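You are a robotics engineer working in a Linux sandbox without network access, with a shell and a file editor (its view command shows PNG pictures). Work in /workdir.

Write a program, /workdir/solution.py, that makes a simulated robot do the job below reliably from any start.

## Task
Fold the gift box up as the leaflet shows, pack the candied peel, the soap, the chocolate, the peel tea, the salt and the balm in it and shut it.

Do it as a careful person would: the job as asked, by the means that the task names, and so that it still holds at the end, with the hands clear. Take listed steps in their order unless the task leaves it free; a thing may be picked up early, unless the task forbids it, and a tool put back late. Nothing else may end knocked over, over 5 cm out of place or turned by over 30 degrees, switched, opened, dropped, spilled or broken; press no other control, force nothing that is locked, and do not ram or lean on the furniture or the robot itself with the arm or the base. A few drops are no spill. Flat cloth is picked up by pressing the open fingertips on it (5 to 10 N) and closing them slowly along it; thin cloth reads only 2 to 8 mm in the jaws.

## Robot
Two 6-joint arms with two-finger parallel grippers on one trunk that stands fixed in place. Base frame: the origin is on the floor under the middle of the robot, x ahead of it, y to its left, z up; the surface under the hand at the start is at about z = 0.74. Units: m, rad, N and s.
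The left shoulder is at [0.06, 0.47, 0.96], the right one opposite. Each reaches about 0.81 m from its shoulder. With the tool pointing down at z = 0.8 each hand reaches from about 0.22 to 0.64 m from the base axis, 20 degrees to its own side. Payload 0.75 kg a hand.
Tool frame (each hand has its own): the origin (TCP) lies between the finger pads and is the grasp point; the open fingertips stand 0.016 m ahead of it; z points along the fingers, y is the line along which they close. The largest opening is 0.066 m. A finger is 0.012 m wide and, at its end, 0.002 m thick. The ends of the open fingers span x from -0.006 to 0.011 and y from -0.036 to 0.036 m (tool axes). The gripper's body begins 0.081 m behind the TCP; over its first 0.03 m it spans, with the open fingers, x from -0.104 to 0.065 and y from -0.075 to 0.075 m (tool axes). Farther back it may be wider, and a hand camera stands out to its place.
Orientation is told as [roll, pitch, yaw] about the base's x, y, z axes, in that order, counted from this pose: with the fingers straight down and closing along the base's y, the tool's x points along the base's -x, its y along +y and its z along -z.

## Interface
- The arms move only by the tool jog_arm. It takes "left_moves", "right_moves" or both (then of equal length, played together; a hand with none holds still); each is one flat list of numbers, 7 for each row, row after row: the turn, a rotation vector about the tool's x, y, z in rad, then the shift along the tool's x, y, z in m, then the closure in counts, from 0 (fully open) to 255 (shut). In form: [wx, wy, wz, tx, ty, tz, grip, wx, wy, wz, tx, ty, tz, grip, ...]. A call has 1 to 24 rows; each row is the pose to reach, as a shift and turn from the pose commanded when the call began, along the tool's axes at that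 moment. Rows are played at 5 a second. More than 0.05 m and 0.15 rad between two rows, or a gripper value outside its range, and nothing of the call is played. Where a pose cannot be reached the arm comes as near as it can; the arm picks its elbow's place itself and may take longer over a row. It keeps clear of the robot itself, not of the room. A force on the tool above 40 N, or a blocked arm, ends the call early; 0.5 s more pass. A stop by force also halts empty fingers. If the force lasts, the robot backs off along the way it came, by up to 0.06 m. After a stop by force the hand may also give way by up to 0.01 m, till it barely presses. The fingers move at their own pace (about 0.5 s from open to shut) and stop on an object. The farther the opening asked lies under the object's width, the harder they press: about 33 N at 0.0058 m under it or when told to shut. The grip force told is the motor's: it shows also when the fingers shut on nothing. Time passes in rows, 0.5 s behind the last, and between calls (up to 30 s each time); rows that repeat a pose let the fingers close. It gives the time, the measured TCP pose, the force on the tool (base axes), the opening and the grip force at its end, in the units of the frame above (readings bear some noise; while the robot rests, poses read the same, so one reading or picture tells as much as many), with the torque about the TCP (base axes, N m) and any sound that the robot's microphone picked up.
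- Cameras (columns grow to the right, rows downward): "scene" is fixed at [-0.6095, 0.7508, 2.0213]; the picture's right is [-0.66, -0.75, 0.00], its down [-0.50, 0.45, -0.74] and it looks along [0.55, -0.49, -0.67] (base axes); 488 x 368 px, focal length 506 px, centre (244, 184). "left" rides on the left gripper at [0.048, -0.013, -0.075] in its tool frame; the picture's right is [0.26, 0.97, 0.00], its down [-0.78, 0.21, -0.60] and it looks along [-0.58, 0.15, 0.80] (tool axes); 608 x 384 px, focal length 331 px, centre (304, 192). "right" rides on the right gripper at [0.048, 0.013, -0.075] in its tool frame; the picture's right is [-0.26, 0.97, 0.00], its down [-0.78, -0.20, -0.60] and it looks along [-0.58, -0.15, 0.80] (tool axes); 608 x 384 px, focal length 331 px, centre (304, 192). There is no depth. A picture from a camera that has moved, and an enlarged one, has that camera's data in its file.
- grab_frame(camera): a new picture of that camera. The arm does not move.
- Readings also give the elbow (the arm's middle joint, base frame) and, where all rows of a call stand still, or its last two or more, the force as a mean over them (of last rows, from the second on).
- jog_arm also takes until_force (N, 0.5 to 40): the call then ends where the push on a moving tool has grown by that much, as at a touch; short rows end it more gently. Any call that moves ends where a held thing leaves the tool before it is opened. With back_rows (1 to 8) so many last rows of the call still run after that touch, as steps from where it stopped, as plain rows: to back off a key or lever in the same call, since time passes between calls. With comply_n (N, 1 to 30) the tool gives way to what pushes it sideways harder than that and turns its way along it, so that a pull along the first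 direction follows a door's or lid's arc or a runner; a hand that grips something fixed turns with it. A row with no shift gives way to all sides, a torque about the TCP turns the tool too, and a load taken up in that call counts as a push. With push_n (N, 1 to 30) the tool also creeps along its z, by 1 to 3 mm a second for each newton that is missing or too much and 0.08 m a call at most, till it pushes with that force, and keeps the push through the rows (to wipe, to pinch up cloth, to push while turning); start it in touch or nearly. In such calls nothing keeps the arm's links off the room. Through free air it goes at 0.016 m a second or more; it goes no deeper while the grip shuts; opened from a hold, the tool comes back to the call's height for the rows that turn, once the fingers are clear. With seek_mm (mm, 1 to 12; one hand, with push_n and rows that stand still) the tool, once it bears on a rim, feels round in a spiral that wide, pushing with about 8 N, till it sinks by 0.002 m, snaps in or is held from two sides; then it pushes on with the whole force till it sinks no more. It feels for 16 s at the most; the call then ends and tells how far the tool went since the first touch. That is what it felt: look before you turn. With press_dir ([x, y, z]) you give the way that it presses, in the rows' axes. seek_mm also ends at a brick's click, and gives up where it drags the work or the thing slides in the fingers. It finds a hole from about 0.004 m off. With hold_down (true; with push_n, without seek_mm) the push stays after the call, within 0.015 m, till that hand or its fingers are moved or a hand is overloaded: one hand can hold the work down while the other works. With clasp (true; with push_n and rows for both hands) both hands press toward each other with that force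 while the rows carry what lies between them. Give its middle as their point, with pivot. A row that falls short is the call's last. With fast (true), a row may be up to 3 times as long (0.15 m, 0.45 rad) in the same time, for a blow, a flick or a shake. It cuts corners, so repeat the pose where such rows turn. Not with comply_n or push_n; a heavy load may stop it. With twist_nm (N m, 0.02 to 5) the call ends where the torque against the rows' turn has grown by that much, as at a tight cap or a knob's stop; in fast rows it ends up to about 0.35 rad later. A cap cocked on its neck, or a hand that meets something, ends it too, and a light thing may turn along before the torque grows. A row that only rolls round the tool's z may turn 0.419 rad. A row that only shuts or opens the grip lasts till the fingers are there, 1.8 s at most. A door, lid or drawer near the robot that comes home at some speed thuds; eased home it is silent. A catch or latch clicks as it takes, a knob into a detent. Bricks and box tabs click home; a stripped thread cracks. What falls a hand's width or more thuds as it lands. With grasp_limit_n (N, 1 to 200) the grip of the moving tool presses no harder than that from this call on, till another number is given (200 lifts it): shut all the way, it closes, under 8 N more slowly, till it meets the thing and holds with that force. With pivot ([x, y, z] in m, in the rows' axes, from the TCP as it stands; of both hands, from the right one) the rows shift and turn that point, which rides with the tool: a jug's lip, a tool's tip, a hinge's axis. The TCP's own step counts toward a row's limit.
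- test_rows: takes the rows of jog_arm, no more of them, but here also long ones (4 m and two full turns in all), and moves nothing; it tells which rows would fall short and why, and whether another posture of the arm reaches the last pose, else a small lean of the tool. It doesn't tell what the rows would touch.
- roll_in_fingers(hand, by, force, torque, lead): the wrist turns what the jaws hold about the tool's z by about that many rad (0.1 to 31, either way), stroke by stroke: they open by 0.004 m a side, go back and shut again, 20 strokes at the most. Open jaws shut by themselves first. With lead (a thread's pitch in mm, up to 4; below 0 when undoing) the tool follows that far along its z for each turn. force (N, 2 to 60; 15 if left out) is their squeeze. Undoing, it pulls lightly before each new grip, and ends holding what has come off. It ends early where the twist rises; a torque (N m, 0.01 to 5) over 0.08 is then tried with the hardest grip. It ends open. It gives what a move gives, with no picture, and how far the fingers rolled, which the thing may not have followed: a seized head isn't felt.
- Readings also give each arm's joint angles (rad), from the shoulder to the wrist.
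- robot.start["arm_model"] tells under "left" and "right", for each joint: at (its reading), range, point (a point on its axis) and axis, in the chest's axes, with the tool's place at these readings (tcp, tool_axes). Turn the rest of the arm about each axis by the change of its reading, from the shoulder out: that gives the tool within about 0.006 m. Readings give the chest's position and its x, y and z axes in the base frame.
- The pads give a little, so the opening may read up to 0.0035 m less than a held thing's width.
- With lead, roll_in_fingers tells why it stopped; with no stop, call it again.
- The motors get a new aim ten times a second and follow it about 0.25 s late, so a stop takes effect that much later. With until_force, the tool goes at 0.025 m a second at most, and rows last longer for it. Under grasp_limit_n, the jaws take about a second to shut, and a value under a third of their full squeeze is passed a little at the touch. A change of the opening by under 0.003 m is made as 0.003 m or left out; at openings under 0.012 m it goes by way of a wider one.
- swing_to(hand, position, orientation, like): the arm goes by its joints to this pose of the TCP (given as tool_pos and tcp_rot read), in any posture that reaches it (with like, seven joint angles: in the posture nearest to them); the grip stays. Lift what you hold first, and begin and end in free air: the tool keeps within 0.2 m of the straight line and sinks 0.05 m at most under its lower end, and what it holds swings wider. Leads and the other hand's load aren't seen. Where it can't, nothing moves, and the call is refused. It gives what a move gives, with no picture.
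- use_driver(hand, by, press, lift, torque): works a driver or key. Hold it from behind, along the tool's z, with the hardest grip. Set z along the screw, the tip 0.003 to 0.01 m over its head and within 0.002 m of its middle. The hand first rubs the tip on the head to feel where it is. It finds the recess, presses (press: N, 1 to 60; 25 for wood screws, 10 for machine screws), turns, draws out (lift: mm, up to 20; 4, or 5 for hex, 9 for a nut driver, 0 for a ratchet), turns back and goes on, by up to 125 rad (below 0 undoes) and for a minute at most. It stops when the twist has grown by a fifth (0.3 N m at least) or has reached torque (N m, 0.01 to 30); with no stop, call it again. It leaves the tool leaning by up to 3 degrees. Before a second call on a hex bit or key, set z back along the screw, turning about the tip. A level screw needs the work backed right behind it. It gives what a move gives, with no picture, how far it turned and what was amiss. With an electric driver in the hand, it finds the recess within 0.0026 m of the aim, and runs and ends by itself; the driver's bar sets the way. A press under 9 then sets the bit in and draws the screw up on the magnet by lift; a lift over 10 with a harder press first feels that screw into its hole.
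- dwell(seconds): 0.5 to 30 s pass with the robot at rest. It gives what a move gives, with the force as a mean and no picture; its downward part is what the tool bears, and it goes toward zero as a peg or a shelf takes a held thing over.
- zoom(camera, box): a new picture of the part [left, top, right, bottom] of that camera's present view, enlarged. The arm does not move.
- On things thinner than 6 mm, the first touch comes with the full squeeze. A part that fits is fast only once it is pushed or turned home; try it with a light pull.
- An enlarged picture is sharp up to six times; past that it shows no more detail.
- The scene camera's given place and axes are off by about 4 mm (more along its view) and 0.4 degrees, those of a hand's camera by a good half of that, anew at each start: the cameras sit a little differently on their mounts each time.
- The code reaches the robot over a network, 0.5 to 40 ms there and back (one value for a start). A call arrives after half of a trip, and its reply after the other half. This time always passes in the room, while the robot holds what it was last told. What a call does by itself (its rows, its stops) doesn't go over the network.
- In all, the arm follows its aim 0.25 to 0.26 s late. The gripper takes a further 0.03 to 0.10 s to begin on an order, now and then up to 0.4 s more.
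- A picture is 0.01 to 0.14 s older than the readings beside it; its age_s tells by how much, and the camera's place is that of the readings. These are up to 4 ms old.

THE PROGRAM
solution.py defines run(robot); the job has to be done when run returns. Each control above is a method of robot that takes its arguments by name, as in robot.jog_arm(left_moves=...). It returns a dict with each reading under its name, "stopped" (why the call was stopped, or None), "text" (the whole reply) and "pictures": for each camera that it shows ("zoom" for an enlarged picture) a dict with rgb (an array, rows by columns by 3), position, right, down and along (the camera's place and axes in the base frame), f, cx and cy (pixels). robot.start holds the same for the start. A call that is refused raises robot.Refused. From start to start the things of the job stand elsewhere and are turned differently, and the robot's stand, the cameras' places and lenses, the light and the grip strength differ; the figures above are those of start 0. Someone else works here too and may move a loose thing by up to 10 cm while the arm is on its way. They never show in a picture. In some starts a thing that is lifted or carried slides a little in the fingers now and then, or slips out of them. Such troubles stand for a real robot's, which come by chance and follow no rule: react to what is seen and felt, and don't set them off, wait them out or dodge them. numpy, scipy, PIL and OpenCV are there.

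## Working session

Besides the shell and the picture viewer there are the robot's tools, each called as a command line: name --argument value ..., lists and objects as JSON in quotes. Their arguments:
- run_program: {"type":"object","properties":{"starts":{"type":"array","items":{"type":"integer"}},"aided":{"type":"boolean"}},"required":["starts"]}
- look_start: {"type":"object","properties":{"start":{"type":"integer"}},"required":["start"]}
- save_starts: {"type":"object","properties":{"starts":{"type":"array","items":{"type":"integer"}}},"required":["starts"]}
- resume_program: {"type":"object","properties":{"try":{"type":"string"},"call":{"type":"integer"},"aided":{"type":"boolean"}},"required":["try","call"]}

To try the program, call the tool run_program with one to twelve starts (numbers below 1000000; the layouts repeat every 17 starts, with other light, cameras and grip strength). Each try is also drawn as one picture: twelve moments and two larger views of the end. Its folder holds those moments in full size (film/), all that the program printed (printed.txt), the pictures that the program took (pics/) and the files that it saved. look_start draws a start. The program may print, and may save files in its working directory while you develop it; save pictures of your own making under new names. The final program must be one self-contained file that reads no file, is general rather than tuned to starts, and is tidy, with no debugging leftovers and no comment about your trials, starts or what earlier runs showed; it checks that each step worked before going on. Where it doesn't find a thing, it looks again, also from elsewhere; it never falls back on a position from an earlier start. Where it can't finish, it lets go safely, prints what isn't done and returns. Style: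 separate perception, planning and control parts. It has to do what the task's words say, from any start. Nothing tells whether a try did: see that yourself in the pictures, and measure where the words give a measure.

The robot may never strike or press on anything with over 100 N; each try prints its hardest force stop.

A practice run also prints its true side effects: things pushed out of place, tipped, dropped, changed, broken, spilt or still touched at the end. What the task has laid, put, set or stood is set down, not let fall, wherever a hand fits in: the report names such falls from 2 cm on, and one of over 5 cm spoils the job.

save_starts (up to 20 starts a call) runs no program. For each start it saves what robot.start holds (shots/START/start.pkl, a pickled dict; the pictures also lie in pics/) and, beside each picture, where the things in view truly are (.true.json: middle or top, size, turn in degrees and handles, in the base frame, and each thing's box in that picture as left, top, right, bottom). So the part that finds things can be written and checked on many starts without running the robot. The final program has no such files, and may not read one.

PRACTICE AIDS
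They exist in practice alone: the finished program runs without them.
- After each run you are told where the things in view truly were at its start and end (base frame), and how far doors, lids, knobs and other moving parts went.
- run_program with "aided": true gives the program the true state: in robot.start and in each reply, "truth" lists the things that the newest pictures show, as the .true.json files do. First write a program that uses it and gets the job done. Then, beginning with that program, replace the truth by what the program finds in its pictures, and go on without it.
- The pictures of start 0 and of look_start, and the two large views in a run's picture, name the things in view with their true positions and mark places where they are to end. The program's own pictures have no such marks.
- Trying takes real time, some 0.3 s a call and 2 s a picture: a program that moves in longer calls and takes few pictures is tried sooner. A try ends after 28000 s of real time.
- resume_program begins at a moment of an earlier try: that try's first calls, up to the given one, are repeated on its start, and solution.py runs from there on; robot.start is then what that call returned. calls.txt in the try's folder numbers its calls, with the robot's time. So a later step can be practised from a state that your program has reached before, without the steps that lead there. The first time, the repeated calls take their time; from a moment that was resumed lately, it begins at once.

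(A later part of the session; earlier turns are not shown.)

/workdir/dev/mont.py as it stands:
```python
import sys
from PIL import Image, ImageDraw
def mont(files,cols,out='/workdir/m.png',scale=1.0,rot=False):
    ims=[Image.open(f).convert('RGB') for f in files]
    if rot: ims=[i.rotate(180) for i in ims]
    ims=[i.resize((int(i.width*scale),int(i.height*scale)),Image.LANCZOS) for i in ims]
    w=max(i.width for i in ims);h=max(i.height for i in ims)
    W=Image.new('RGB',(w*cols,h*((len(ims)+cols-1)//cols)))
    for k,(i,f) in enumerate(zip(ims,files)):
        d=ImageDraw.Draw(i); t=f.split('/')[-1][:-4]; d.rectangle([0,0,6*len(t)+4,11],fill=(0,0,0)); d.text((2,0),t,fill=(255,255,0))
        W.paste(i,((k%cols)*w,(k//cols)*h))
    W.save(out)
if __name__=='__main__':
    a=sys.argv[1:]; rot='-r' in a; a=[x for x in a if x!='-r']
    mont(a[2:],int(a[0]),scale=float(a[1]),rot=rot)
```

run_program --starts '[500,501,502,503,504,505,506,507,508,509,510,511]'

```text
start 500: the program ran to its end; ended at 1646 s after 1088 calls; force stops 0; side effects: none; picture: runs/114_start500/film.png
truly, at the start (base frame, m): gift box middle [0.458, 0.067, 0.741], turned 0.0 degrees; candied peel middle [0.298, -0.204, 0.749], turned -103.0 degrees; gift box inside top [0.458, 0.069, 0.743], turned 0.0 degrees; soap middle [0.438, -0.287, 0.749], turned -113.0 degrees; chocolate middle [0.573, -0.278, 0.748], turned -107.0 degrees; peel tea middle [0.328, -0.335, 0.749], turned -109.0 degrees; salt middle [0.45, -0.369, 0.749], turned -99.0 degrees; balm middle [0.543, -0.412, 0.748], turned -53.0 degrees; gift box left front ear middle [0.333, -0.04, 0.741], turned to -0.0 degrees (shut 90.0, open 0.0); gift box left side middle [0.334, 0.068, 0.741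], turned to 0.0 degrees (shut 90.0, open 0.0); gift box front wall middle [0.457, -0.042, 0.741], turned to -0.0 degrees (shut 90.0, open 0.0); gift box left back ear middle [0.334, 0.175, 0.741], turned to 0.0 degrees (shut 90.0, open 0.0); gift box wall top middle [0.457, -0.073, 0.741], turned to -0.0 degrees (shut 90.0, open 0.0); gift box inner wall middle [0.457, -0.103, 0.741], turned to -0.0 degrees (shut 90.0, open 0.0); gift box back wall middle [0.458, 0.176, 0.741], turned to -0.0 degrees (shut 90.0, open 0.0); gift box left lid wing middle [0.345, 0.284, 0.741], turned to 0.0 degrees (shut 90.0, open 0.0)
truly, at the end (base frame, m): gift box middle [0.366, -0.025, 0.741], turned 1.0 degrees; candied peel middle [0.424, -0.05, 0.752], turned -177.0 degrees; gift box inside top [0.366, -0.023, 0.743], turned 1.0 degrees; soap middle [0.309, -0.052, 0.752], turned -179.0 degrees; chocolate middle [0.366, 0.009, 0.751], turned -179.0 degrees; peel tea middle [0.426, 0.007, 0.752], turned -76.0 degrees; salt middle [0.305, 0.004, 0.752], turned -114.0 degrees; gift box wall top middle [0.366, -0.104, 0.797], turned to 86.2 degrees (shut 90.0, open 0.0); gift box front wall middle [0.366, -0.107, 0.769], turned to 89.5 degrees (shut 90.0, open 0.0); gift box inner wall middle [0.366, -0.1, 0.77], turned to 93.0 degrees (shut 90.0, open 0.0); gift box back wall middle [0.365, 0.058, 0.769], turned to 87.8 degrees (shut 90.0, open 0.0); gift box left back ear middle [0.298, 0.053, 0.769], turned to 89.6 degrees (shut 90.0, open 0.0); gift box lid middle [0.366, -0.018, 0.794], turned to 94.1 degrees (shut 90.0, open 0.0); gift box right back ear middle [0.432, 0.054, 0.769], turned to 89.5 degrees (shut 90.0, open 0.0); gift box left side middle [0.269, -0.026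, 0.769], turned to 89.6 degrees (shut 90.0, open 0.0); gift box right side middle [0.462, -0.024, 0.769], turned to 89.6 degrees (shut 90.0, open 0.0)
truly, parts that move: gift box left front ear turns from 90 (shut) to 0 (open) degrees: -0 at the start, -27.8 to 155.1 on the way, 89.6 at the end; gift box left side turns from 90 (shut) to 0 (open) degrees: 0 at the start, 0 to 148 on the way, 89.6 at the end; gift box front wall turns from 90 (shut) to 0 (open) degrees: -0 at the start, -1.2 to 90.6 on the way, 89.5 at the end; gift box left back ear turns from 90 (shut) to 0 (open) degrees: 0 at the start, -27.8 to 155.2 on the way, 89.6 at the end; gift box wall top turns from 90 (shut) to 0 (open) degrees: -0 at the start, -0.5 to 88 on the way, 86.2 at the end; gift box inner wall turns from 90 (shut) to 0 (open) degrees: -0 at the start, -0 to 134 on the way, 93 at the end; gift box back wall turns from 90 (shut) to 0 (open) degrees: -0 at the start, -0.6 to 90.5 on the way, 87.8 at the end; gift box left lid wing turns from 90 (shut) to 0 (open) degrees: 0 at the start, 0 to 158.9 on the way, 93.2 at the end
The box is folded, packed and shut.

start 501: the program ran to its end; ended at 1659 s after 1048 calls; force stops 0; side effects: none; picture: runs/114_start501/film.png
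truly, at the start (base frame, m): gift box middle [0.42, 0.064, 0.741], turned 25.0 degrees; candied peel middle [0.322, -0.166, 0.749], turned -49.0 degrees; gift box inside top [0.419, 0.066, 0.743], turned 25.0 degrees; soap middle [0.422, -0.227, 0.749], turned -117.0 degrees; chocolate middle [0.535, -0.246, 0.748], turned -99.0 degrees; peel tea middle [0.304, -0.289, 0.749], turned -80.0 degrees; salt middle [0.431, -0.378, 0.749], turned -131.0 degrees; balm middle [0.665, -0.231, 0.748], turned -74.0 degrees; gift box left side middle [0.307, 0.013, 0.741], turned to 0.0 degrees (shut 90.0, open 0.0); gift box left back ear middle [0.262, 0.11, 0.741], turned to 0.0 degrees (shut 90.0, open 0.0); gift box left front ear middle [0.352, -0.085, 0.741], turned to -0.0 degrees (shut 90.0, open 0.0); gift box back wall middle [0.374, 0.164, 0.741], turned to -0.0 degrees (shut 90.0, open 0.0); gift box front wall middle [0.465, -0.035, 0.741], turned to -0.0 degrees (shut 90.0, open 0.0); gift box left lid wing middle [0.226, 0.214, 0.741], turned to 0.0 degrees (shut 90.0, open 0.0); gift box wall top middle [0.478, -0.063, 0.741], turned to -0.0 degrees (shut 90.0, open 0.0); gift box lid middle [0.331, 0.258, 0.741], turned to -0.0 degrees (shut 90.0, open 0.0)
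truly, at the end (base frame, m): gift box middle [0.362, -0.021, 0.741], turned 0.0 degrees; candied peel middle [0.417, -0.048, 0.752], turned -179.0 degrees; gift box inside top [0.362, -0.019, 0.743], turned 0.0 degrees; soap middle [0.306, -0.05, 0.752], turned -179.0 degrees; chocolate middle [0.366, 0.012, 0.751], turned 180.0 degrees; peel tea middle [0.417, 0.007, 0.752], turned -57.0 degrees; salt middle [0.304, 0.008, 0.752], turned -145.0 degrees; balm middle [0.363, -0.045, 0.751], turned -101.0 degrees; gift box wall top middle [0.361, -0.099, 0.797], turned to 80.9 degrees (shut 90.0, open 0.0); gift box front wall middle [0.361, -0.103, 0.769], turned to 89.6 degrees (shut 90.0, open 0.0); gift box inner wall middle [0.361, -0.096, 0.77], turned to 98.3 degrees (shut 90.0, open 0.0); gift box back wall middle [0.362, 0.062, 0.769], turned to 87.8 degrees (shut 90.0, open 0.0); gift box left back ear middle [0.295, 0.058, 0.769], turned to 89.7 degrees (shut 90.0, open 0.0); gift box right back ear middle [0.43, 0.057, 0.769], turned to 89.5 degrees (shut 90.0, open 0.0); gift box lid middle [0.362, -0.014, 0.795], turned to 93.6 degrees (shut 90.0, open 0.0); gift box left side middle [0.265, -0.02, 0.769], turned to 89.5 degrees (shut 90.0, open 0.0)
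truly, parts that move: gift box left side turns from 90 (shut) to 0 (open) degrees: 0 at the start, 0 to 148.2 on the way, 89.5 at the end; gift box left back ear turns from 90 (shut) to 0 (open) degrees: 0 at the start, -28.4 to 154.8 on the way, 89.7 at the end; gift box left front ear turns from 90 (shut) to 0 (open) degrees: -0 at the start, -28 to 156.1 on the way, 89.6 at the end; gift box back wall turns from 90 (shut) to 0 (open) degrees: -0 at the start, -0.4 to 90.5 on the way, 87.8 at the end; gift box front wall turns from 90 (shut) to 0 (open) degrees: -0 at the start, -2.7 to 90.6 on the way, 89.6 at the end; gift box left lid wing turns from 90 (shut) to 0 (open) degrees: 0 at the start, 0 to 157.2 on the way, 91.8 at the end; gift box wall top turns from 90 (shut) to 0 (open) degrees: -0 at the start, -0.2 to 82.7 on the way, 80.9 at the end; gift box lid turns from 90 (shut) to 0 (open) degrees: -0 at the start, -0.1 to 93.6 on the way, 93.6 at the end
The box is folded, packed and shut.

start 502: the program ran to its end; ended at 1743 s after 1096 calls; force stops 0; side effects: none; picture: runs/114_start502/film.png
truly, at the start (base frame, m): gift box middle [0.442, 0.071, 0.741], turned 15.0 degrees; candied peel middle [0.345, -0.164, 0.749], turned -108.0 degrees; gift box inside top [0.442, 0.073, 0.743], turned 15.0 degrees; soap middle [0.423, -0.224, 0.749], turned -83.0 degrees; chocolate middle [0.505, -0.253, 0.748], turned -48.0 degrees; peel tea middle [0.316, -0.251, 0.749], turned -110.0 degrees; salt middle [0.44, -0.331, 0.749], turned -97.0 degrees; balm middle [0.534, -0.349, 0.748], turned -82.0 degrees; gift box left side middle [0.322, 0.039, 0.741], turned to 0.0 degrees (shut 90.0, open 0.0); gift box left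 back ear middle [0.294, 0.143, 0.741], turned to 0.0 degrees (shut 90.0, open 0.0); gift box left front ear middle [0.35, -0.065, 0.741], turned to -0.0 degrees (shut 90.0, open 0.0); gift box inner wall middle [0.486, -0.094, 0.741], turned to -0.0 degrees (shut 90.0, open 0.0); gift box back wall middle [0.414, 0.177, 0.741], turned to -0.0 degrees (shut 90.0, open 0.0); gift box front wall middle [0.471, -0.034, 0.741], turned to -0.0 degrees (shut 90.0, open 0.0); gift box wall top middle [0.479, -0.064, 0.741], turned to -0.0 degrees (shut 90.0, open 0.0); gift box left lid wing middle [0.277, 0.251, 0.741], turned to 0.0 degrees (shut 90.0, open 0.0)
truly, at the end (base frame, m): gift box middle [0.354, -0.018, 0.741], turned -2.0 degrees; candied peel middle [0.41, -0.044, 0.752], turned 179.0 degrees; gift box inside top [0.354, -0.016, 0.743], turned -2.0 degrees; soap middle [0.298, -0.043, 0.752], turned 179.0 degrees; chocolate middle [0.357, 0.014, 0.751], turned -2.0 degrees; peel tea middle [0.415, 0.013, 0.752], turned -120.0 degrees; salt middle [0.301, 0.013, 0.752], turned -117.0 degrees; balm middle [0.354, -0.043, 0.751], turned -99.0 degrees; gift box wall top middle [0.351, -0.096, 0.797], turned to 79.5 degrees (shut 90.0, open 0.0); gift box front wall middle [0.351, -0.099, 0.769], turned to 89.6 degrees (shut 90.0, open 0.0); gift box inner wall middle [0.352, -0.092, 0.771], turned to 99.6 degrees (shut 90.0, open 0.0); gift box back wall middle [0.357, 0.065, 0.769], turned to 87.8 degrees (shut 90.0, open 0.0); gift box left back ear middle [0.289, 0.063, 0.769], turned to 89.5 degrees (shut 90.0, open 0.0); gift box right back ear middle [0.424, 0.058, 0.769], turned to 89.6 degrees (shut 90.0, open 0.0); gift box lid middle [0.354, -0.011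, 0.795], turned to 93.4 degrees (shut 90.0, open 0.0); gift box left side middle [0.257, -0.014, 0.769], turned to 89.5 degrees (shut 90.0, open 0.0)
truly, parts that move: gift box left side turns from 90 (shut) to 0 (open) degrees: 0 at the start, 0 to 148.2 on the way, 89.5 at the end; gift box left back ear turns from 90 (shut) to 0 (open) degrees: 0 at the start, -27.9 to 155.1 on the way, 89.5 at the end; gift box left front ear turns from 90 (shut) to 0 (open) degrees: -0 at the start, -27.8 to 154.8 on the way, 89.6 at the end; gift box inner wall turns from 90 (shut) to 0 (open) degrees: -0 at the start, -0 to 135.7 on the way, 99.6 at the end; gift box back wall turns from 90 (shut) to 0 (open) degrees: -0 at the start, -0.7 to 90.5 on the way, 87.8 at the end; gift box front wall turns from 90 (shut) to 0 (open) degrees: -0 at the start, -3.4 to 90.6 on the way, 89.6 at the end; gift box wall top turns from 90 (shut) to 0 (open) degrees: -0 at the start, -0.2 to 81.3 on the way, 79.5 at the end; gift box left lid wing turns from 90 (shut) to 0 (open) degrees: 0 at the start, 0 to 157.8 on the way, 92.5 at the end
The box is folded, packed and shut.

start 503: the program ran to its end; ended at 1624 s after 1025 calls; force stops 0; side effects: none; picture: runs/114_start503/film.png
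truly, at the start (base frame, m): gift box middle [0.428, 0.044, 0.741], turned -16.0 degrees; candied peel middle [0.308, -0.198, 0.749], turned -66.0 degrees; gift box inside top [0.428, 0.045, 0.743], turned -16.0 degrees; soap middle [0.424, -0.257, 0.749], turned -59.0 degrees; chocolate middle [0.573, -0.305, 0.748], turned -68.0 degrees; peel tea middle [0.324, -0.322, 0.749], turned -48.0 degrees; salt middle [0.442, -0.396, 0.749], turned -65.0 degrees; balm middle [0.574, -0.399, 0.748], turned -69.0 degrees; gift box left front ear middle [0.279, -0.026, 0.741], turned to -0.0 degrees (shut 90.0, open 0.0); gift box left side middle [0.309, 0.078, 0.741], turned to 0.0 degrees (shut 90.0, open 0.0); gift box front wall middle [0.398, -0.062, 0.741], turned to -0.0 degrees (shut 90.0, open 0.0); gift box wall top middle [0.389, -0.091, 0.741], turned to -0.0 degrees (shut 90.0, open 0.0); gift box inner wall middle [0.381, -0.12, 0.741], turned to -0.0 degrees (shut 90.0, open 0.0); gift box left back ear middle [0.338, 0.181, 0.741], turned to 0.0 degrees (shut 90.0, open 0.0); gift box back wall middle [0.458, 0.149, 0.741], turned to -0.0 degrees (shut 90.0, open 0.0); gift box right front ear middle [0.518, -0.094, 0.741], turned to -0.0 degrees (shut 90.0, open 0.0)
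truly, at the end (base frame, m): gift box middle [0.353, -0.022, 0.741], turned 0.0 degrees; candied peel middle [0.409, -0.047, 0.752], turned 179.0 degrees; gift box inside top [0.353, -0.02, 0.743], turned 0.0 degrees; soap middle [0.295, -0.051, 0.752], turned 1.0 degrees; chocolate middle [0.351, 0.012, 0.751], turned 0.0 degrees; peel tea middle [0.409, 0.01, 0.752], turned -107.0 degrees; salt middle [0.293, 0.005, 0.752], turned -76.0 degrees; gift box wall top middle [0.353, -0.101, 0.797], turned to 78.9 degrees (shut 90.0, open 0.0); gift box front wall middle [0.353, -0.104, 0.769], turned to 89.6 degrees (shut 90.0, open 0.0); gift box inner wall middle [0.353, -0.097, 0.771], turned to 100.2 degrees (shut 90.0, open 0.0); gift box lid flap middle [0.353, -0.092, 0.769], turned to 85.9 degrees (shut 90.0, open 0.0); gift box back wall middle [0.352, 0.06, 0.769], turned to 87.8 degrees (shut 90.0, open 0.0); gift box left back ear middle [0.285, 0.056, 0.769], turned to 89.8 degrees (shut 90.0, open 0.0); gift box right back ear middle [0.42, 0.056, 0.769], turned to 89.8 degrees (shut 90.0, open 0.0); gift box lid middle [0.353, -0.015, 0.794], turned to 93.9 degrees (shut 90.0, open 0.0); gift box left side middle [0.256, -0.022, 0.769], turned to 89.6 degrees (shut 90.0, open 0.0)
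truly, parts that move: gift box left front ear turns from 90 (shut) to 0 (open) degrees: -0 at the start, -24.6 to 156.5 on the way, 89.6 at the end; gift box left side turns from 90 (shut) to 0 (open) degrees: 0 at the start, 0 to 146.7 on the way, 89.6 at the end; gift box front wall turns from 90 (shut) to 0 (open) degrees: -0 at the start, -2.1 to 90.6 on the way, 89.6 at the end; gift box wall top turns from 90 (shut) to 0 (open) degrees: -0 at the start, -0.2 to 80.7 on the way, 78.9 at the end; gift box inner wall turns from 90 (shut) to 0 (open) degrees: -0 at the start, -0.1 to 132.7 on the way, 100.2 at the end; gift box left back ear turns from 90 (shut) to 0 (open) degrees: 0 at the start, -24.9 to 155.3 on the way, 89.8 at the end; gift box back wall turns from 90 (shut) to 0 (open) degrees: -0 at the start, -0.7 to 90.5 on the way, 87.8 at the end; gift box right front ear turns from 90 (shut) to 0 (open) degrees: -0 at the start, -39 to 152.4 on the way, 89.6 at the end
The box is folded, packed and shut.

start 504: the program ran to its end; ended at 1577 s after 987 calls; force stops 0; side effects: none; picture: runs/114_start504/film.png
truly, at the start (base frame, m): gift box middle [0.399, 0.06, 0.741], turned 14.0 degrees; candied peel middle [0.353, -0.23, 0.749], turned -71.0 degrees; gift box inside top [0.398, 0.061, 0.743], turned 14.0 degrees; soap middle [0.479, -0.242, 0.749], turned -123.0 degrees; chocolate middle [0.572, -0.156, 0.748], turned -77.0 degrees; salt middle [0.419, -0.365, 0.749], turned -114.0 degrees; balm middle [0.607, -0.331, 0.748], turned -76.0 degrees; gift box left side middle [0.278, 0.029, 0.741], turned to 0.0 degrees (shut 90.0, open 0.0); gift box left front ear middle [0.305, -0.075, 0.741], turned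 to -0.0 degrees (shut 90.0, open 0.0); gift box left back ear middle [0.252, 0.133, 0.741], turned to 0.0 degrees (shut 90.0, open 0.0); gift box front wall middle [0.426, -0.046, 0.741], turned to -0.0 degrees (shut 90.0, open 0.0); gift box wall top middle [0.433, -0.076, 0.741], turned to -0.0 degrees (shut 90.0, open 0.0); gift box inner wall middle [0.441, -0.106, 0.741], turned to -0.0 degrees (shut 90.0, open 0.0); gift box back wall middle [0.372, 0.166, 0.741], turned to -0.0 degrees (shut 90.0, open 0.0); gift box left lid wing middle [0.236, 0.242, 0.741], turned to 0.0 degrees (shut 90.0, open 0.0); gift box right side middle [0.519, 0.09, 0.741], turned to 0.0 degrees (shut 90.0, open 0.0)
truly, at the end (base frame, m): gift box middle [0.359, -0.017, 0.741], turned 0.0 degrees; candied peel middle [0.415, -0.043, 0.752], turned -180.0 degrees; gift box inside top [0.359, -0.015, 0.743], turned 0.0 degrees; soap middle [0.301, -0.044, 0.752], turned -180.0 degrees; chocolate middle [0.358, 0.016, 0.751], turned 180.0 degrees; peel tea middle [0.415, 0.012, 0.752], turned -61.0 degrees; salt middle [0.301, 0.012, 0.752], turned -131.0 degrees; balm middle [0.363, -0.041, 0.751], turned -121.0 degrees; gift box wall top middle [0.358, -0.096, 0.797], turned to 78.8 degrees (shut 90.0, open 0.0); gift box front wall middle [0.358, -0.099, 0.769], turned to 89.6 degrees (shut 90.0, open 0.0); gift box inner wall middle [0.358, -0.092, 0.771], turned to 100.3 degrees (shut 90.0, open 0.0); gift box back wall middle [0.359, 0.065, 0.769], turned to 87.8 degrees (shut 90.0, open 0.0); gift box left back ear middle [0.292, 0.062, 0.769], turned to 89.7 degrees (shut 90.0, open 0.0); gift box right back ear middle [0.427, 0.061, 0.769], turned to 89.6 degrees (shut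 90.0, open 0.0); gift box lid middle [0.359, -0.01, 0.795], turned to 93.5 degrees (shut 90.0, open 0.0); gift box left side middle [0.262, -0.016, 0.769], turned to 89.5 degrees (shut 90.0, open 0.0)
truly, parts that move: gift box left side turns from 90 (shut) to 0 (open) degrees: 0 at the start, 0 to 147.7 on the way, 89.5 at the end; gift box left front ear turns from 90 (shut) to 0 (open) degrees: -0 at the start, -27.8 to 155.2 on the way, 89.6 at the end; gift box left back ear turns from 90 (shut) to 0 (open) degrees: 0 at the start, -27.8 to 155.2 on the way, 89.7 at the end; gift box front wall turns from 90 (shut) to 0 (open) degrees: -0 at the start, -4 to 90.6 on the way, 89.6 at the end; gift box wall top turns from 90 (shut) to 0 (open) degrees: -0 at the start, -0.2 to 80.6 on the way, 78.8 at the end; gift box inner wall turns from 90 (shut) to 0 (open) degrees: -0 at the start, -0 to 135.1 on the way, 100.3 at the end; gift box back wall turns from 90 (shut) to 0 (open) degrees: -0 at the start, -0.6 to 90.5 on the way, 87.8 at the end; gift box left lid wing turns from 90 (shut) to 0 (open) degrees: 0 at the start, 0 to 156.2 on the way, 91.2 at the end
The box is folded, packed and shut.

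start 505: the program ran to its end; ended at 1877 s after 1211 calls; force stops 0; side effects: none; picture: runs/114_start505/film.png
truly, at the start (base frame, m): gift box middle [0.421, 0.048, 0.741], turned 34.0 degrees; candied peel middle [0.304, -0.248, 0.749], turned -97.0 degrees; gift box inside top [0.42, 0.049, 0.743], turned 34.0 degrees; soap middle [0.474, -0.271, 0.749], turned -92.0 degrees; chocolate middle [0.569, -0.226, 0.748], turned -63.0 degrees; peel tea middle [0.312, -0.329, 0.749], turned -111.0 degrees; salt middle [0.436, -0.361, 0.749], turned -113.0 degrees; balm middle [0.533, -0.36, 0.748], turned -56.0 degrees; gift box left side middle [0.318, -0.021, 0.741], turned to 0.0 degrees (shut 90.0, open 0.0); gift box left back ear middle [0.258, 0.068, 0.741], turned to 0.0 degrees (shut 90.0, open 0.0); gift box left front ear middle [0.378, -0.111, 0.741], turned to -0.0 degrees (shut 90.0, open 0.0); gift box back wall middle [0.36, 0.139, 0.741], turned to -0.0 degrees (shut 90.0, open 0.0); gift box front wall middle [0.482, -0.043, 0.741], turned to -0.0 degrees (shut 90.0, open 0.0); gift box left lid wing middle [0.206, 0.165, 0.741], turned to 0.0 degrees (shut 90.0, open 0.0); gift box wall top middle [0.499, -0.068, 0.741], turned to -0.0 degrees (shut 90.0, open 0.0); gift box inner wall middle [0.516, -0.094, 0.741], turned to -0.0 degrees (shut 90.0, open 0.0)
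truly, at the end (base frame, m): gift box middle [0.361, -0.02, 0.741], turned -1.0 degrees; candied peel middle [0.419, -0.046, 0.752], turned -179.0 degrees; gift box inside top [0.361, -0.018, 0.743], turned -1.0 degrees; soap middle [0.307, -0.046, 0.752], turned -179.0 degrees; chocolate middle [0.362, 0.01, 0.751], turned 0.0 degrees; peel tea middle [0.421, 0.011, 0.752], turned -81.0 degrees; salt middle [0.305, 0.01, 0.752], turned -131.0 degrees; balm middle [0.362, -0.043, 0.751], turned -70.0 degrees; gift box wall top middle [0.36, -0.099, 0.797], turned to 87.9 degrees (shut 90.0, open 0.0); gift box front wall middle [0.36, -0.102, 0.769], turned to 89.5 degrees (shut 90.0, open 0.0); gift box inner wall middle [0.36, -0.095, 0.77], turned to 91.3 degrees (shut 90.0, open 0.0); gift box back wall middle [0.362, 0.063, 0.769], turned to 87.8 degrees (shut 90.0, open 0.0); gift box left back ear middle [0.295, 0.059, 0.769], turned to 89.9 degrees (shut 90.0, open 0.0); gift box right back ear middle [0.429, 0.057, 0.769], turned to 89.9 degrees (shut 90.0, open 0.0); gift box lid middle [0.361, -0.013, 0.794], turned to 93.7 degrees (shut 90.0, open 0.0); gift box left side middle [0.264, -0.019, 0.769], turned to 89.5 degrees (shut 90.0, open 0.0)
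truly, parts that move: gift box left side turns from 90 (shut) to 0 (open) degrees: 0 at the start, 0 to 148.3 on the way, 89.5 at the end; gift box left back ear turns from 90 (shut) to 0 (open) degrees: 0 at the start, -28.9 to 155.2 on the way, 89.9 at the end; gift box left front ear turns from 90 (shut) to 0 (open) degrees: -0 at the start, -28.5 to 155.7 on the way, 89.6 at the end; gift box back wall turns from 90 (shut) to 0 (open) degrees: -0 at the start, -1 to 90.5 on the way, 87.8 at the end; gift box front wall turns from 90 (shut) to 0 (open) degrees: -0 at the start, -3.6 to 90.5 on the way, 89.5 at the end; gift box left lid wing turns from 90 (shut) to 0 (open) degrees: 0 at the start, 0 to 157.9 on the way, 92.9 at the end; gift box wall top turns from 90 (shut) to 0 (open) degrees: -0 at the start, -0.2 to 89.9 on the way, 87.9 at the end; gift box inner wall turns from 90 (shut) to 0 (open) degrees: -0 at the start, -0 to 135.3 on the way, 91.3 at the end
The box is folded, packed and shut.

start 506: the program ran to its end; ended at 1670 s after 1050 calls; force stops 0; side effects: none; picture: runs/114_start506/film.png
truly, at the start (base frame, m): gift box middle [0.395, 0.057, 0.741], turned -19.0 degrees; candied peel middle [0.309, -0.191, 0.749], turned -110.0 degrees; gift box inside top [0.396, 0.059, 0.743], turned -19.0 degrees; soap middle [0.437, -0.241, 0.749], turned -74.0 degrees; chocolate middle [0.509, -0.238, 0.748], turned -64.0 degrees; peel tea middle [0.384, -0.36, 0.749], turned -59.0 degrees; salt middle [0.473, -0.399, 0.749], turned -68.0 degrees; balm middle [0.543, -0.327, 0.748], turned -88.0 degrees; gift box front wall middle [0.359, -0.046, 0.741], turned to -0.0 degrees (shut 90.0, open 0.0); gift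 box wall top middle [0.349, -0.075, 0.741], turned to -0.0 degrees (shut 90.0, open 0.0); gift box left front ear middle [0.243, -0.003, 0.741], turned to -0.0 degrees (shut 90.0, open 0.0); gift box left side middle [0.278, 0.098, 0.741], turned to 0.0 degrees (shut 90.0, open 0.0); gift box inner wall middle [0.339, -0.104, 0.741], turned to -0.0 degrees (shut 90.0, open 0.0); gift box right front ear middle [0.477, -0.085, 0.741], turned to -0.0 degrees (shut 90.0, open 0.0); gift box right side middle [0.513, 0.016, 0.741], turned to 0.0 degrees (shut 90.0, open 0.0); gift box back wall middle [0.431, 0.16, 0.741], turned to -0.0 degrees (shut 90.0, open 0.0)
truly, at the end (base frame, m): gift box middle [0.363, -0.018, 0.741], turned 0.0 degrees; candied peel middle [0.421, -0.044, 0.752], turned -179.0 degrees; gift box inside top [0.363, -0.016, 0.743], turned 0.0 degrees; soap middle [0.307, -0.046, 0.752], turned -178.0 degrees; chocolate middle [0.366, 0.016, 0.751], turned -180.0 degrees; peel tea middle [0.421, 0.013, 0.752], turned -108.0 degrees; salt middle [0.306, 0.01, 0.752], turned -78.0 degrees; balm middle [0.359, -0.043, 0.751], turned -105.0 degrees; gift box wall top middle [0.363, -0.097, 0.797], turned to 78.4 degrees (shut 90.0, open 0.0); gift box front wall middle [0.363, -0.1, 0.769], turned to 89.6 degrees (shut 90.0, open 0.0); gift box inner wall middle [0.363, -0.093, 0.771], turned to 100.7 degrees (shut 90.0, open 0.0); gift box back wall middle [0.364, 0.065, 0.769], turned to 87.8 degrees (shut 90.0, open 0.0); gift box left back ear middle [0.296, 0.06, 0.769], turned to 89.8 degrees (shut 90.0, open 0.0); gift box right back ear middle [0.431, 0.06, 0.769], turned to 89.8 degrees (shut 90.0, open 0.0); gift box lid middle [0.363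, -0.011, 0.795], turned to 93.6 degrees (shut 90.0, open 0.0); gift box left side middle [0.267, -0.018, 0.769], turned to 89.5 degrees (shut 90.0, open 0.0)
truly, parts that move: gift box front wall turns from 90 (shut) to 0 (open) degrees: -0 at the start, -2.1 to 90.6 on the way, 89.6 at the end; gift box wall top turns from 90 (shut) to 0 (open) degrees: -0 at the start, -0.2 to 79.9 on the way, 78.4 at the end; gift box left front ear turns from 90 (shut) to 0 (open) degrees: -0 at the start, -23.2 to 155.8 on the way, 89.6 at the end; gift box left side turns from 90 (shut) to 0 (open) degrees: 0 at the start, 0 to 146.1 on the way, 89.5 at the end; gift box inner wall turns from 90 (shut) to 0 (open) degrees: -0 at the start, -0 to 131 on the way, 100.7 at the end; gift box right front ear turns from 90 (shut) to 0 (open) degrees: -0 at the start, -41.6 to 152.2 on the way, 89.6 at the end; gift box right side turns from 90 (shut) to 0 (open) degrees: 0 at the start, 0 to 151.5 on the way, 88.8 at the end; gift box back wall turns from 90 (shut) to 0 (open) degrees: -0 at the start, -0.6 to 90.5 on the way, 87.8 at the end
The box is folded, packed and shut.

start 507: the program ran to its end; ended at 1694 s after 1112 calls; force stops 0; side effects: none; picture: runs/114_start507/film.png
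truly, at the start (base frame, m): gift box middle [0.449, 0.036, 0.741], turned 6.0 degrees; candied peel middle [0.337, -0.272, 0.749], turned -93.0 degrees; gift box inside top [0.449, 0.038, 0.743], turned 6.0 degrees; soap middle [0.433, -0.247, 0.749], turned -82.0 degrees; chocolate middle [0.549, -0.245, 0.748], turned -107.0 degrees; peel tea middle [0.297, -0.384, 0.749], turned -77.0 degrees; salt middle [0.418, -0.355, 0.749], turned -74.0 degrees; balm middle [0.594, -0.359, 0.748], turned -74.0 degrees; gift box left front ear middle [0.336, -0.083, 0.741], turned to -0.0 degrees (shut 90.0, open 0.0); gift box left side middle [0.325, 0.024, 0.741], turned to 0.0 degrees (shut 90.0, open 0.0); gift box left back ear middle [0.315, 0.131, 0.741], turned to 0.0 degrees (shut 90.0, open 0.0); gift box front wall middle [0.46, -0.072, 0.741], turned to -0.0 degrees (shut 90.0, open 0.0); gift box wall top middle [0.463, -0.103, 0.741], turned to -0.0 degrees (shut 90.0, open 0.0); gift box inner wall middle [0.466, -0.133, 0.741], turned to -0.0 degrees (shut 90.0, open 0.0); gift box back wall middle [0.438, 0.145, 0.741], turned to -0.0 degrees (shut 90.0, open 0.0); gift box left lid wing middle [0.315, 0.241, 0.741], turned to 0.0 degrees (shut 90.0, open 0.0)
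truly, at the end (base frame, m): gift box middle [0.354, -0.018, 0.741], turned 0.0 degrees; candied peel middle [0.412, -0.043, 0.752], turned -179.0 degrees; gift box inside top [0.354, -0.016, 0.743], turned 0.0 degrees; soap middle [0.299, -0.044, 0.752], turned -180.0 degrees; chocolate middle [0.355, 0.015, 0.751], turned -179.0 degrees; peel tea middle [0.414, 0.015, 0.752], turned -38.0 degrees; salt middle [0.3, 0.013, 0.752], turned -91.0 degrees; gift box wall top middle [0.354, -0.096, 0.797], turned to 80.3 degrees (shut 90.0, open 0.0); gift box front wall middle [0.354, -0.099, 0.769], turned to 89.6 degrees (shut 90.0, open 0.0); gift box inner wall middle [0.354, -0.092, 0.771], turned to 98.9 degrees (shut 90.0, open 0.0); gift box back wall middle [0.355, 0.065, 0.769], turned to 87.8 degrees (shut 90.0, open 0.0); gift box left back ear middle [0.287, 0.061, 0.769], turned to 89.7 degrees (shut 90.0, open 0.0); gift box right back ear middle [0.422, 0.06, 0.769], turned to 89.8 degrees (shut 90.0, open 0.0); gift box lid middle [0.354, -0.01, 0.794], turned to 94.0 degrees (shut 90.0, open 0.0); gift box left side middle [0.257, -0.017, 0.769], turned to 89.6 degrees (shut 90.0, open 0.0); gift box right side middle [0.451, -0.018, 0.769], turned to 89.6 degrees (shut 90.0, open 0.0)
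truly, parts that move: gift box left front ear turns from 90 (shut) to 0 (open) degrees: -0 at the start, -27.8 to 155.8 on the way, 89.6 at the end; gift box left side turns from 90 (shut) to 0 (open) degrees: 0 at the start, 0 to 148.1 on the way, 89.6 at the end; gift box left back ear turns from 90 (shut) to 0 (open) degrees: 0 at the start, -27.8 to 155.3 on the way, 89.7 at the end; gift box front wall turns from 90 (shut) to 0 (open) degrees: -0 at the start, -3.3 to 90.5 on the way, 89.6 at the end; gift box wall top turns from 90 (shut) to 0 (open) degrees: -0 at the start, -0.2 to 82 on the way, 80.3 at the end; gift box inner wall turns from 90 (shut) to 0 (open) degrees: -0 at the start, -0 to 129.6 on the way, 98.9 at the end; gift box back wall turns from 90 (shut) to 0 (open) degrees: -0 at the start, -1 to 90.5 on the way, 87.8 at the end; gift box left lid wing turns from 90 (shut) to 0 (open) degrees: 0 at the start, 0 to 157.9 on the way, 92.6 at the end
The box is folded, packed and shut.

start 508: the program ran to its end; ended at 1678 s after 1044 calls; force stops 0; side effects: none; picture: runs/114_start508/film.png
truly, at the start (base frame, m): gift box middle [0.409, 0.053, 0.741], turned -34.0 degrees; candied peel middle [0.326, -0.24, 0.749], turned -54.0 degrees; gift box inside top [0.41, 0.054, 0.743], turned -34.0 degrees; soap middle [0.411, -0.225, 0.749], turned -84.0 degrees; chocolate middle [0.552, -0.191, 0.748], turned -80.0 degrees; salt middle [0.457, -0.362, 0.749], turned -79.0 degrees; balm middle [0.539, -0.351, 0.748], turned -91.0 degrees; gift box left front ear middle [0.246, 0.033, 0.741], turned to -0.0 degrees (shut 90.0, open 0.0); gift box front wall middle [0.347, -0.038, 0.741], turned to -0.0 degrees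 (shut 90.0, open 0.0); gift box wall top middle [0.33, -0.063, 0.741], turned to -0.0 degrees (shut 90.0, open 0.0); gift box inner wall middle [0.313, -0.088, 0.741], turned to -0.0 degrees (shut 90.0, open 0.0); gift box left side middle [0.306, 0.122, 0.741], turned to 0.0 degrees (shut 90.0, open 0.0); gift box right front ear middle [0.451, -0.106, 0.741], turned to -0.0 degrees (shut 90.0, open 0.0); gift box right side middle [0.511, -0.017, 0.741], turned to 0.0 degrees (shut 90.0, open 0.0); gift box left back ear middle [0.366, 0.211, 0.741], turned to 0.0 degrees (shut 90.0, open 0.0); gift box back wall middle [0.47, 0.143, 0.741], turned to -0.0 degrees (shut 90.0, open 0.0)
truly, at the end (base frame, m): gift box middle [0.355, -0.025, 0.741], turned -1.0 degrees; candied peel middle [0.413, -0.054, 0.752], turned 180.0 degrees; gift box inside top [0.355, -0.024, 0.743], turned -1.0 degrees; soap middle [0.302, -0.051, 0.752], turned 180.0 degrees; chocolate middle [0.358, 0.005, 0.751], turned 179.0 degrees; peel tea middle [0.418, 0.004, 0.752], turned -95.0 degrees; salt middle [0.301, 0.006, 0.752], turned -95.0 degrees; balm middle [0.358, -0.048, 0.751], turned -106.0 degrees; gift box wall top middle [0.353, -0.104, 0.797], turned to 79.0 degrees (shut 90.0, open 0.0); gift box front wall middle [0.353, -0.107, 0.769], turned to 89.6 degrees (shut 90.0, open 0.0); gift box inner wall middle [0.354, -0.1, 0.771], turned to 100.1 degrees (shut 90.0, open 0.0); gift box back wall middle [0.357, 0.057, 0.769], turned to 87.8 degrees (shut 90.0, open 0.0); gift box left back ear middle [0.29, 0.055, 0.769], turned to 89.8 degrees (shut 90.0, open 0.0); gift box right back ear middle [0.424, 0.052, 0.769], turned to 89.7 degrees (shut 90.0, open 0.0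); gift box lid middle [0.355, -0.018, 0.794], turned to 93.9 degrees (shut 90.0, open 0.0); gift box left side middle [0.258, -0.023, 0.769], turned to 89.5 degrees (shut 90.0, open 0.0)
truly, parts that move: gift box left front ear turns from 90 (shut) to 0 (open) degrees: -0 at the start, -22.8 to 155.4 on the way, 89.6 at the end; gift box front wall turns from 90 (shut) to 0 (open) degrees: -0 at the start, -2.2 to 90.6 on the way, 89.6 at the end; gift box wall top turns from 90 (shut) to 0 (open) degrees: -0 at the start, -0.2 to 80.5 on the way, 79 at the end; gift box inner wall turns from 90 (shut) to 0 (open) degrees: -0 at the start, -0 to 131.3 on the way, 100.1 at the end; gift box left side turns from 90 (shut) to 0 (open) degrees: 0 at the start, 0 to 146 on the way, 89.5 at the end; gift box right front ear turns from 90 (shut) to 0 (open) degrees: -0 at the start, -36.8 to 155.6 on the way, 89.6 at the end; gift box right side turns from 90 (shut) to 0 (open) degrees: 0 at the start, 0 to 150.4 on the way, 89 at the end; gift box left back ear turns from 90 (shut) to 0 (open) degrees: 0 at the start, -23.1 to 155 on the way, 89.8 at the end
The box is folded, packed and shut.

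start 509: the program ran to its end; ended at 1827 s after 1198 calls; force stops 0; side effects: none; picture: runs/114_start509/film.png
truly, at the start (base frame, m): gift box middle [0.45, 0.056, 0.741], turned -10.0 degrees; candied peel middle [0.372, -0.277, 0.749], turned -108.0 degrees; gift box inside top [0.45, 0.058, 0.743], turned -10.0 degrees; soap middle [0.462, -0.286, 0.749], turned -101.0 degrees; chocolate middle [0.545, -0.204, 0.748], turned -91.0 degrees; peel tea middle [0.298, -0.327, 0.749], turned -92.0 degrees; salt middle [0.442, -0.394, 0.749], turned -105.0 degrees; balm middle [0.617, -0.294, 0.748], turned -106.0 degrees; gift box left front ear middle [0.309, -0.028, 0.741], turned to -0.0 degrees (shut 90.0, open 0.0); gift box left side middle [0.328, 0.077, 0.741], turned to 0.0 degrees (shut 90.0, open 0.0); gift box front wall middle [0.431, -0.052, 0.741], turned to -0.0 degrees (shut 90.0, open 0.0); gift box wall top middle [0.426, -0.082, 0.741], turned to -0.0 degrees (shut 90.0, open 0.0); gift box left back ear middle [0.347, 0.183, 0.741], turned to 0.0 degrees (shut 90.0, open 0.0); gift box inner wall middle [0.42, -0.112, 0.741], turned to -0.0 degrees (shut 90.0, open 0.0); gift box back wall middle [0.469, 0.164, 0.741], turned to -0.0 degrees (shut 90.0, open 0.0); gift box right front ear middle [0.553, -0.072, 0.741], turned to -0.0 degrees (shut 90.0, open 0.0)
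truly, at the end (base frame, m): gift box middle [0.359, -0.023, 0.741], turned 1.0 degrees; candied peel middle [0.413, -0.047, 0.752], turned -179.0 degrees; gift box inside top [0.359, -0.021, 0.743], turned 1.0 degrees; soap middle [0.311, -0.05, 0.752], turned -177.0 degrees; chocolate middle [0.358, 0.009, 0.751], turned -179.0 degrees; peel tea middle [0.418, 0.009, 0.752], turned -62.0 degrees; salt middle [0.3, 0.006, 0.752], turned -115.0 degrees; balm middle [0.362, -0.049, 0.751], turned -152.0 degrees; gift box wall top middle [0.361, -0.101, 0.797], turned to 81.5 degrees (shut 90.0, open 0.0); gift box front wall middle [0.361, -0.105, 0.769], turned to 89.5 degrees (shut 90.0, open 0.0); gift box inner wall middle [0.361, -0.098, 0.77], turned to 97.6 degrees (shut 90.0, open 0.0); gift box back wall middle [0.357, 0.06, 0.769], turned to 87.8 degrees (shut 90.0, open 0.0); gift box left back ear middle [0.29, 0.054, 0.769], turned to 89.8 degrees (shut 90.0, open 0.0); gift box right back ear middle [0.425, 0.057, 0.769], turned to 89.7 degrees (shut 90.0, open 0.0); gift box lid middle [0.359, -0.016, 0.794], turned to 94.1 degrees (shut 90.0, open 0.0); gift box left side middle [0.262, -0.025, 0.769], turned to 89.6 degrees (shut 90.0, open 0.0)
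truly, parts that move: gift box left front ear turns from 90 (shut) to 0 (open) degrees: -0 at the start, -25.8 to 155.7 on the way, 89.6 at the end; gift box left side turns from 90 (shut) to 0 (open) degrees: 0 at the start, 0 to 147 on the way, 89.6 at the end; gift box front wall turns from 90 (shut) to 0 (open) degrees: -0 at the start, -3.2 to 90.6 on the way, 89.5 at the end; gift box wall top turns from 90 (shut) to 0 (open) degrees: -0 at the start, -0.2 to 83.2 on the way, 81.5 at the end; gift box left back ear turns from 90 (shut) to 0 (open) degrees: 0 at the start, -26.1 to 155.6 on the way, 89.8 at the end; gift box inner wall turns from 90 (shut) to 0 (open) degrees: -0 at the start, -0 to 127.6 on the way, 97.6 at the end; gift box back wall turns from 90 (shut) to 0 (open) degrees: -0 at the start, -0.3 to 90.5 on the way, 87.8 at the end; gift box right front ear turns from 90 (shut) to 0 (open) degrees: -0 at the start, -47.8 to 154 on the way, 89.6 at the end
The balm is no longer on the table, but its label was not seen in the box.
The box is folded, packed and shut.

start 510: the program ran to its end; ended at 1635 s after 1002 calls; force stops 0; side effects: none; picture: runs/114_start510/film.png
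truly, at the start (base frame, m): gift box middle [0.389, 0.055, 0.741], turned 5.0 degrees; candied peel middle [0.307, -0.25, 0.749], turned -78.0 degrees; gift box inside top [0.389, 0.056, 0.743], turned 5.0 degrees; soap middle [0.458, -0.26, 0.749], turned -114.0 degrees; chocolate middle [0.572, -0.211, 0.748], turned -71.0 degrees; salt middle [0.421, -0.405, 0.749], turned -118.0 degrees; balm middle [0.502, -0.364, 0.748], turned -120.0 degrees; gift box left front ear middle [0.274, -0.063, 0.741], turned to -0.0 degrees (shut 90.0, open 0.0); gift box left side middle [0.265, 0.044, 0.741], turned to -0.0 degrees (shut 90.0, open 0.0); gift box front wall middle [0.398, -0.054, 0.741], turned to -0.0 degrees (shut 90.0, open 0.0); gift box wall top middle [0.401, -0.085, 0.741], turned to -0.0 degrees (shut 90.0, open 0.0); gift box inner wall middle [0.403, -0.115, 0.741], turned to -0.0 degrees (shut 90.0, open 0.0); gift box left back ear middle [0.256, 0.151, 0.741], turned to 0.0 degrees (shut 90.0, open 0.0); gift box back wall middle [0.38, 0.163, 0.741], turned to -0.0 degrees (shut 90.0, open 0.0); gift box right front ear middle [0.521, -0.042, 0.741], turned to -0.0 degrees (shut 90.0, open 0.0); gift box right side middle [0.512, 0.065, 0.741], turned to 0.0 degrees (shut 90.0, open 0.0)
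truly, at the end (base frame, m): gift box middle [0.366, -0.02, 0.741], turned 0.0 degrees; candied peel middle [0.42, -0.046, 0.752], turned -178.0 degrees; gift box inside top [0.366, -0.018, 0.743], turned 0.0 degrees; soap middle [0.307, -0.046, 0.752], turned -180.0 degrees; chocolate middle [0.367, 0.012, 0.751], turned 0.0 degrees; peel tea middle [0.423, 0.012, 0.752], turned -48.0 degrees; salt middle [0.306, 0.009, 0.752], turned -157.0 degrees; balm middle [0.367, -0.044, 0.751], turned -135.0 degrees; gift box wall top middle [0.366, -0.098, 0.797], turned to 78.0 degrees (shut 90.0, open 0.0); gift box front wall middle [0.366, -0.101, 0.769], turned to 89.6 degrees (shut 90.0, open 0.0); gift box inner wall middle [0.366, -0.094, 0.771], turned to 101.1 degrees (shut 90.0, open 0.0); gift box lid flap middle [0.366, -0.09, 0.768], turned to 85.8 degrees (shut 90.0, open 0.0); gift box back wall middle [0.366, 0.063, 0.769], turned to 87.8 degrees (shut 90.0, open 0.0); gift box left back ear middle [0.298, 0.059, 0.769], turned to 89.8 degrees (shut 90.0, open 0.0); gift box right back ear middle [0.433, 0.059, 0.769], turned to 89.8 degrees (shut 90.0, open 0.0); gift box lid middle [0.366, -0.012, 0.794], turned to 94.0 degrees (shut 90.0, open 0.0)
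truly, parts that move: gift box left front ear turns from 90 (shut) to 0 (open) degrees: -0 at the start, -24.4 to 155 on the way, 89.6 at the end; gift box left side turns from 90 (shut) to 0 (open) degrees: -0 at the start, -0 to 146.6 on the way, 89.6 at the end; gift box front wall turns from 90 (shut) to 0 (open) degrees: -0 at the start, -3.7 to 90.6 on the way, 89.6 at the end; gift box wall top turns from 90 (shut) to 0 (open) degrees: -0 at the start, -0.2 to 79.8 on the way, 78 at the end; gift box inner wall turns from 90 (shut) to 0 (open) degrees: -0 at the start, -0 to 132.8 on the way, 101.1 at the end; gift box left back ear turns from 90 (shut) to 0 (open) degrees: 0 at the start, -24.7 to 155.3 on the way, 89.8 at the end; gift box back wall turns from 90 (shut) to 0 (open) degrees: -0 at the start, -0.6 to 90.5 on the way, 87.8 at the end; gift box right front ear turns from 90 (shut) to 0 (open) degrees: -0 at the start, -40.8 to 150.3 on the way, 89.6 at the end
The box is folded, packed and shut.

start 511: the program ran to its end; ended at 1676 s after 1052 calls; force stops 0; side effects: none; picture: runs/114_start511/film.png
truly, at the start (base frame, m): gift box middle [0.421, 0.021, 0.741], turned 11.0 degrees; candied peel middle [0.346, -0.233, 0.749], turned -97.0 degrees; gift box inside top [0.421, 0.022, 0.743], turned 11.0 degrees; soap middle [0.449, -0.249, 0.749], turned -114.0 degrees; chocolate middle [0.554, -0.25, 0.748], turned -62.0 degrees; peel tea middle [0.351, -0.367, 0.749], turned -64.0 degrees; salt middle [0.451, -0.364, 0.749], turned -63.0 degrees; balm middle [0.546, -0.335, 0.748], turned -86.0 degrees; gift box left side middle [0.299, -0.003, 0.741], turned to 0.0 degrees (shut 90.0, open 0.0);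 gift box left front ear middle [0.32, -0.109, 0.741], turned to -0.0 degrees (shut 90.0, open 0.0); gift box left back ear middle [0.279, 0.103, 0.741], turned to 0.0 degrees (shut 90.0, open 0.0); gift box front wall middle [0.442, -0.087, 0.741], turned to -0.0 degrees (shut 90.0, open 0.0); gift box wall top middle [0.448, -0.117, 0.741], turned to -0.0 degrees (shut 90.0, open 0.0); gift box back wall middle [0.4, 0.128, 0.741], turned to -0.0 degrees (shut 90.0, open 0.0); gift box inner wall middle [0.453, -0.147, 0.741], turned to -0.0 degrees (shut 90.0, open 0.0); gift box left lid wing middle [0.269, 0.212, 0.741], turned to 0.0 degrees (shut 90.0, open 0.0)
truly, at the end (base frame, m): gift box middle [0.36, -0.028, 0.741], turned -2.0 degrees; candied peel middle [0.415, -0.057, 0.752], turned 179.0 degrees; gift box inside top [0.36, -0.026, 0.743], turned -2.0 degrees; soap middle [0.304, -0.053, 0.752], turned -180.0 degrees; chocolate middle [0.36, 0.008, 0.751], turned -1.0 degrees; peel tea middle [0.419, 0.002, 0.752], turned -149.0 degrees; salt middle [0.308, 0.003, 0.752], turned -79.0 degrees; balm middle [0.359, -0.053, 0.751], turned -133.0 degrees; gift box wall top middle [0.357, -0.106, 0.797], turned to 79.9 degrees (shut 90.0, open 0.0); gift box front wall middle [0.357, -0.11, 0.769], turned to 89.6 degrees (shut 90.0, open 0.0); gift box inner wall middle [0.357, -0.103, 0.771], turned to 99.2 degrees (shut 90.0, open 0.0); gift box back wall middle [0.363, 0.055, 0.769], turned to 87.8 degrees (shut 90.0, open 0.0); gift box left back ear middle [0.295, 0.053, 0.769], turned to 89.8 degrees (shut 90.0, open 0.0); gift box right back ear middle [0.43, 0.048, 0.769], turned to 89.7 degrees (shut 90.0, open 0.0); gift box lid middle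 [0.36, -0.021, 0.795], turned to 93.5 degrees (shut 90.0, open 0.0); gift box left side middle [0.263, -0.025, 0.769], turned to 89.5 degrees (shut 90.0, open 0.0)
truly, parts that move: gift box left side turns from 90 (shut) to 0 (open) degrees: 0 at the start, 0 to 148 on the way, 89.5 at the end; gift box left front ear turns from 90 (shut) to 0 (open) degrees: -0 at the start, -27.8 to 156 on the way, 89.6 at the end; gift box left back ear turns from 90 (shut) to 0 (open) degrees: 0 at the start, -27.8 to 155.4 on the way, 89.8 at the end; gift box front wall turns from 90 (shut) to 0 (open) degrees: -0 at the start, -2.1 to 90.6 on the way, 89.6 at the end; gift box wall top turns from 90 (shut) to 0 (open) degrees: -0 at the start, -0.2 to 81.7 on the way, 79.9 at the end; gift box back wall turns from 90 (shut) to 0 (open) degrees: -0 at the start, -0.6 to 90.5 on the way, 87.8 at the end; gift box inner wall turns from 90 (shut) to 0 (open) degrees: -0 at the start, -0 to 134.2 on the way, 99.2 at the end; gift box left lid wing turns from 90 (shut) to 0 (open) degrees: 0 at the start, 0 to 158.3 on the way, 92.8 at the end
The box is folded, packed and shut.
```

```bash
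cd /workdir && for s in 500 503 507 509; do echo $s; ls runs/114_start$s/pics/*.png | xargs -n1 basename | sort -n | tail -4 | tr '\n' ' '; echo; done; f() { ls runs/114_start$1/pics/*.png | xargs -n1 basename | sort -n | tail -$2 | head -1; }; python3 dev/mont.py 3 0.85 runs/114_start500/pics/$(f 500 3) runs/114_start503/pics/$(f 503 3) runs/114_start507/pics/$(f 507 3) runs/114_start500/pics/$(f 500 1) runs/114_start503/pics/$(f 503 1) runs/114_start507/pics/$(f 507 1); cat dev/rp.py; ls runs/114_start509/pics/*.png | xargs -n1 basename | sort -n | tail -70 | tr '\n' ' '
```

```text
500
1087_right.png 1113_right.png 1127_right.png 1153_right.png 
503
1034_right.png 1057_right.png 1070_right.png 1089_right.png 
507
1139_right.png 1142_right.png 1155_right.png 1176_right.png 
509
1224_right.png 1227_right.png 1240_right.png 1264_right.png 
"""offline replay helpers for runs of the built file"""
from dv import *
import glob
def pics(run): return sorted(glob.glob(f'/workdir/runs/{run}/pics/*.png'),key=lambda f:int(os.path.basename(f).split('_')[0]))
def setup(run):
    st=pickle.load(open('/workdir/shots/0/start.pkl','rb')); arms={h:Arm(h,st) for h in HANDS}
    fs=[x for x in pics(run) if not os.path.basename(x).startswith('000')]
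    views=[]
    for h in HANDS:
        a=arms[h]; vs=[View(load_pic(x),h,a.told_mount,OPEN,a.errors) for x in fs[:14] if h in os.path.basename(x)]
        a.cast=colour_cast(vs); [v.balance(a.cast) for v in vs]; views+=vs
    err,box=calibrate_on_blank(views)
    def view(f):
        h='left' if 'left' in os.path.basename(f) else 'right'
        return View(load_pic(f),h,arms[h].told_mount,OPEN,err[h],arms[h].cast)
    return view,fs[14:],err,box
893_right.png 896_right.png 899_right.png 903_right.png 927_right.png 931_right.png 953_right.png 957_right.png 983_right.png 988_right.png 1011_right.png 1015_right.png 1040_right.png 1044_right.png 1067_right.png 1070_right.png 1073_right.png 1076_right.png 1079_right.png 1082_right.png 1085_right.png 1088_right.png 1091_right.png 1094_right.png 1097_right.png 1100_right.png 1103_right.png 1106_right.png 1109_right.png 1112_right.png 1115_right.png 1118_right.png 1121_right.png 1124_right.png 1127_right.png 1130_right.png 1133_right.png 1136_right.png 1139_right.png 1143_right.png 1146_right.png 1149_right.png 1152_right.png 1155_right.png 1158_right.png 1161_right.png 1164_right.png 1167_right.png 1170_right.png 1173_right.png 1176_right.png 1179_right.png 1182_right.png 1185_right.png 1188_right.png 1191_right.png 1194_right.png 1197_right.png 1200_right.png 1203_right.png 1206_right.png 1209_right.png 1212_right.png 1215_right.png 1218_right.png 1221_right.png 1224_right.png 1227_right.png 1240_right.png 1264_right.png 
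```

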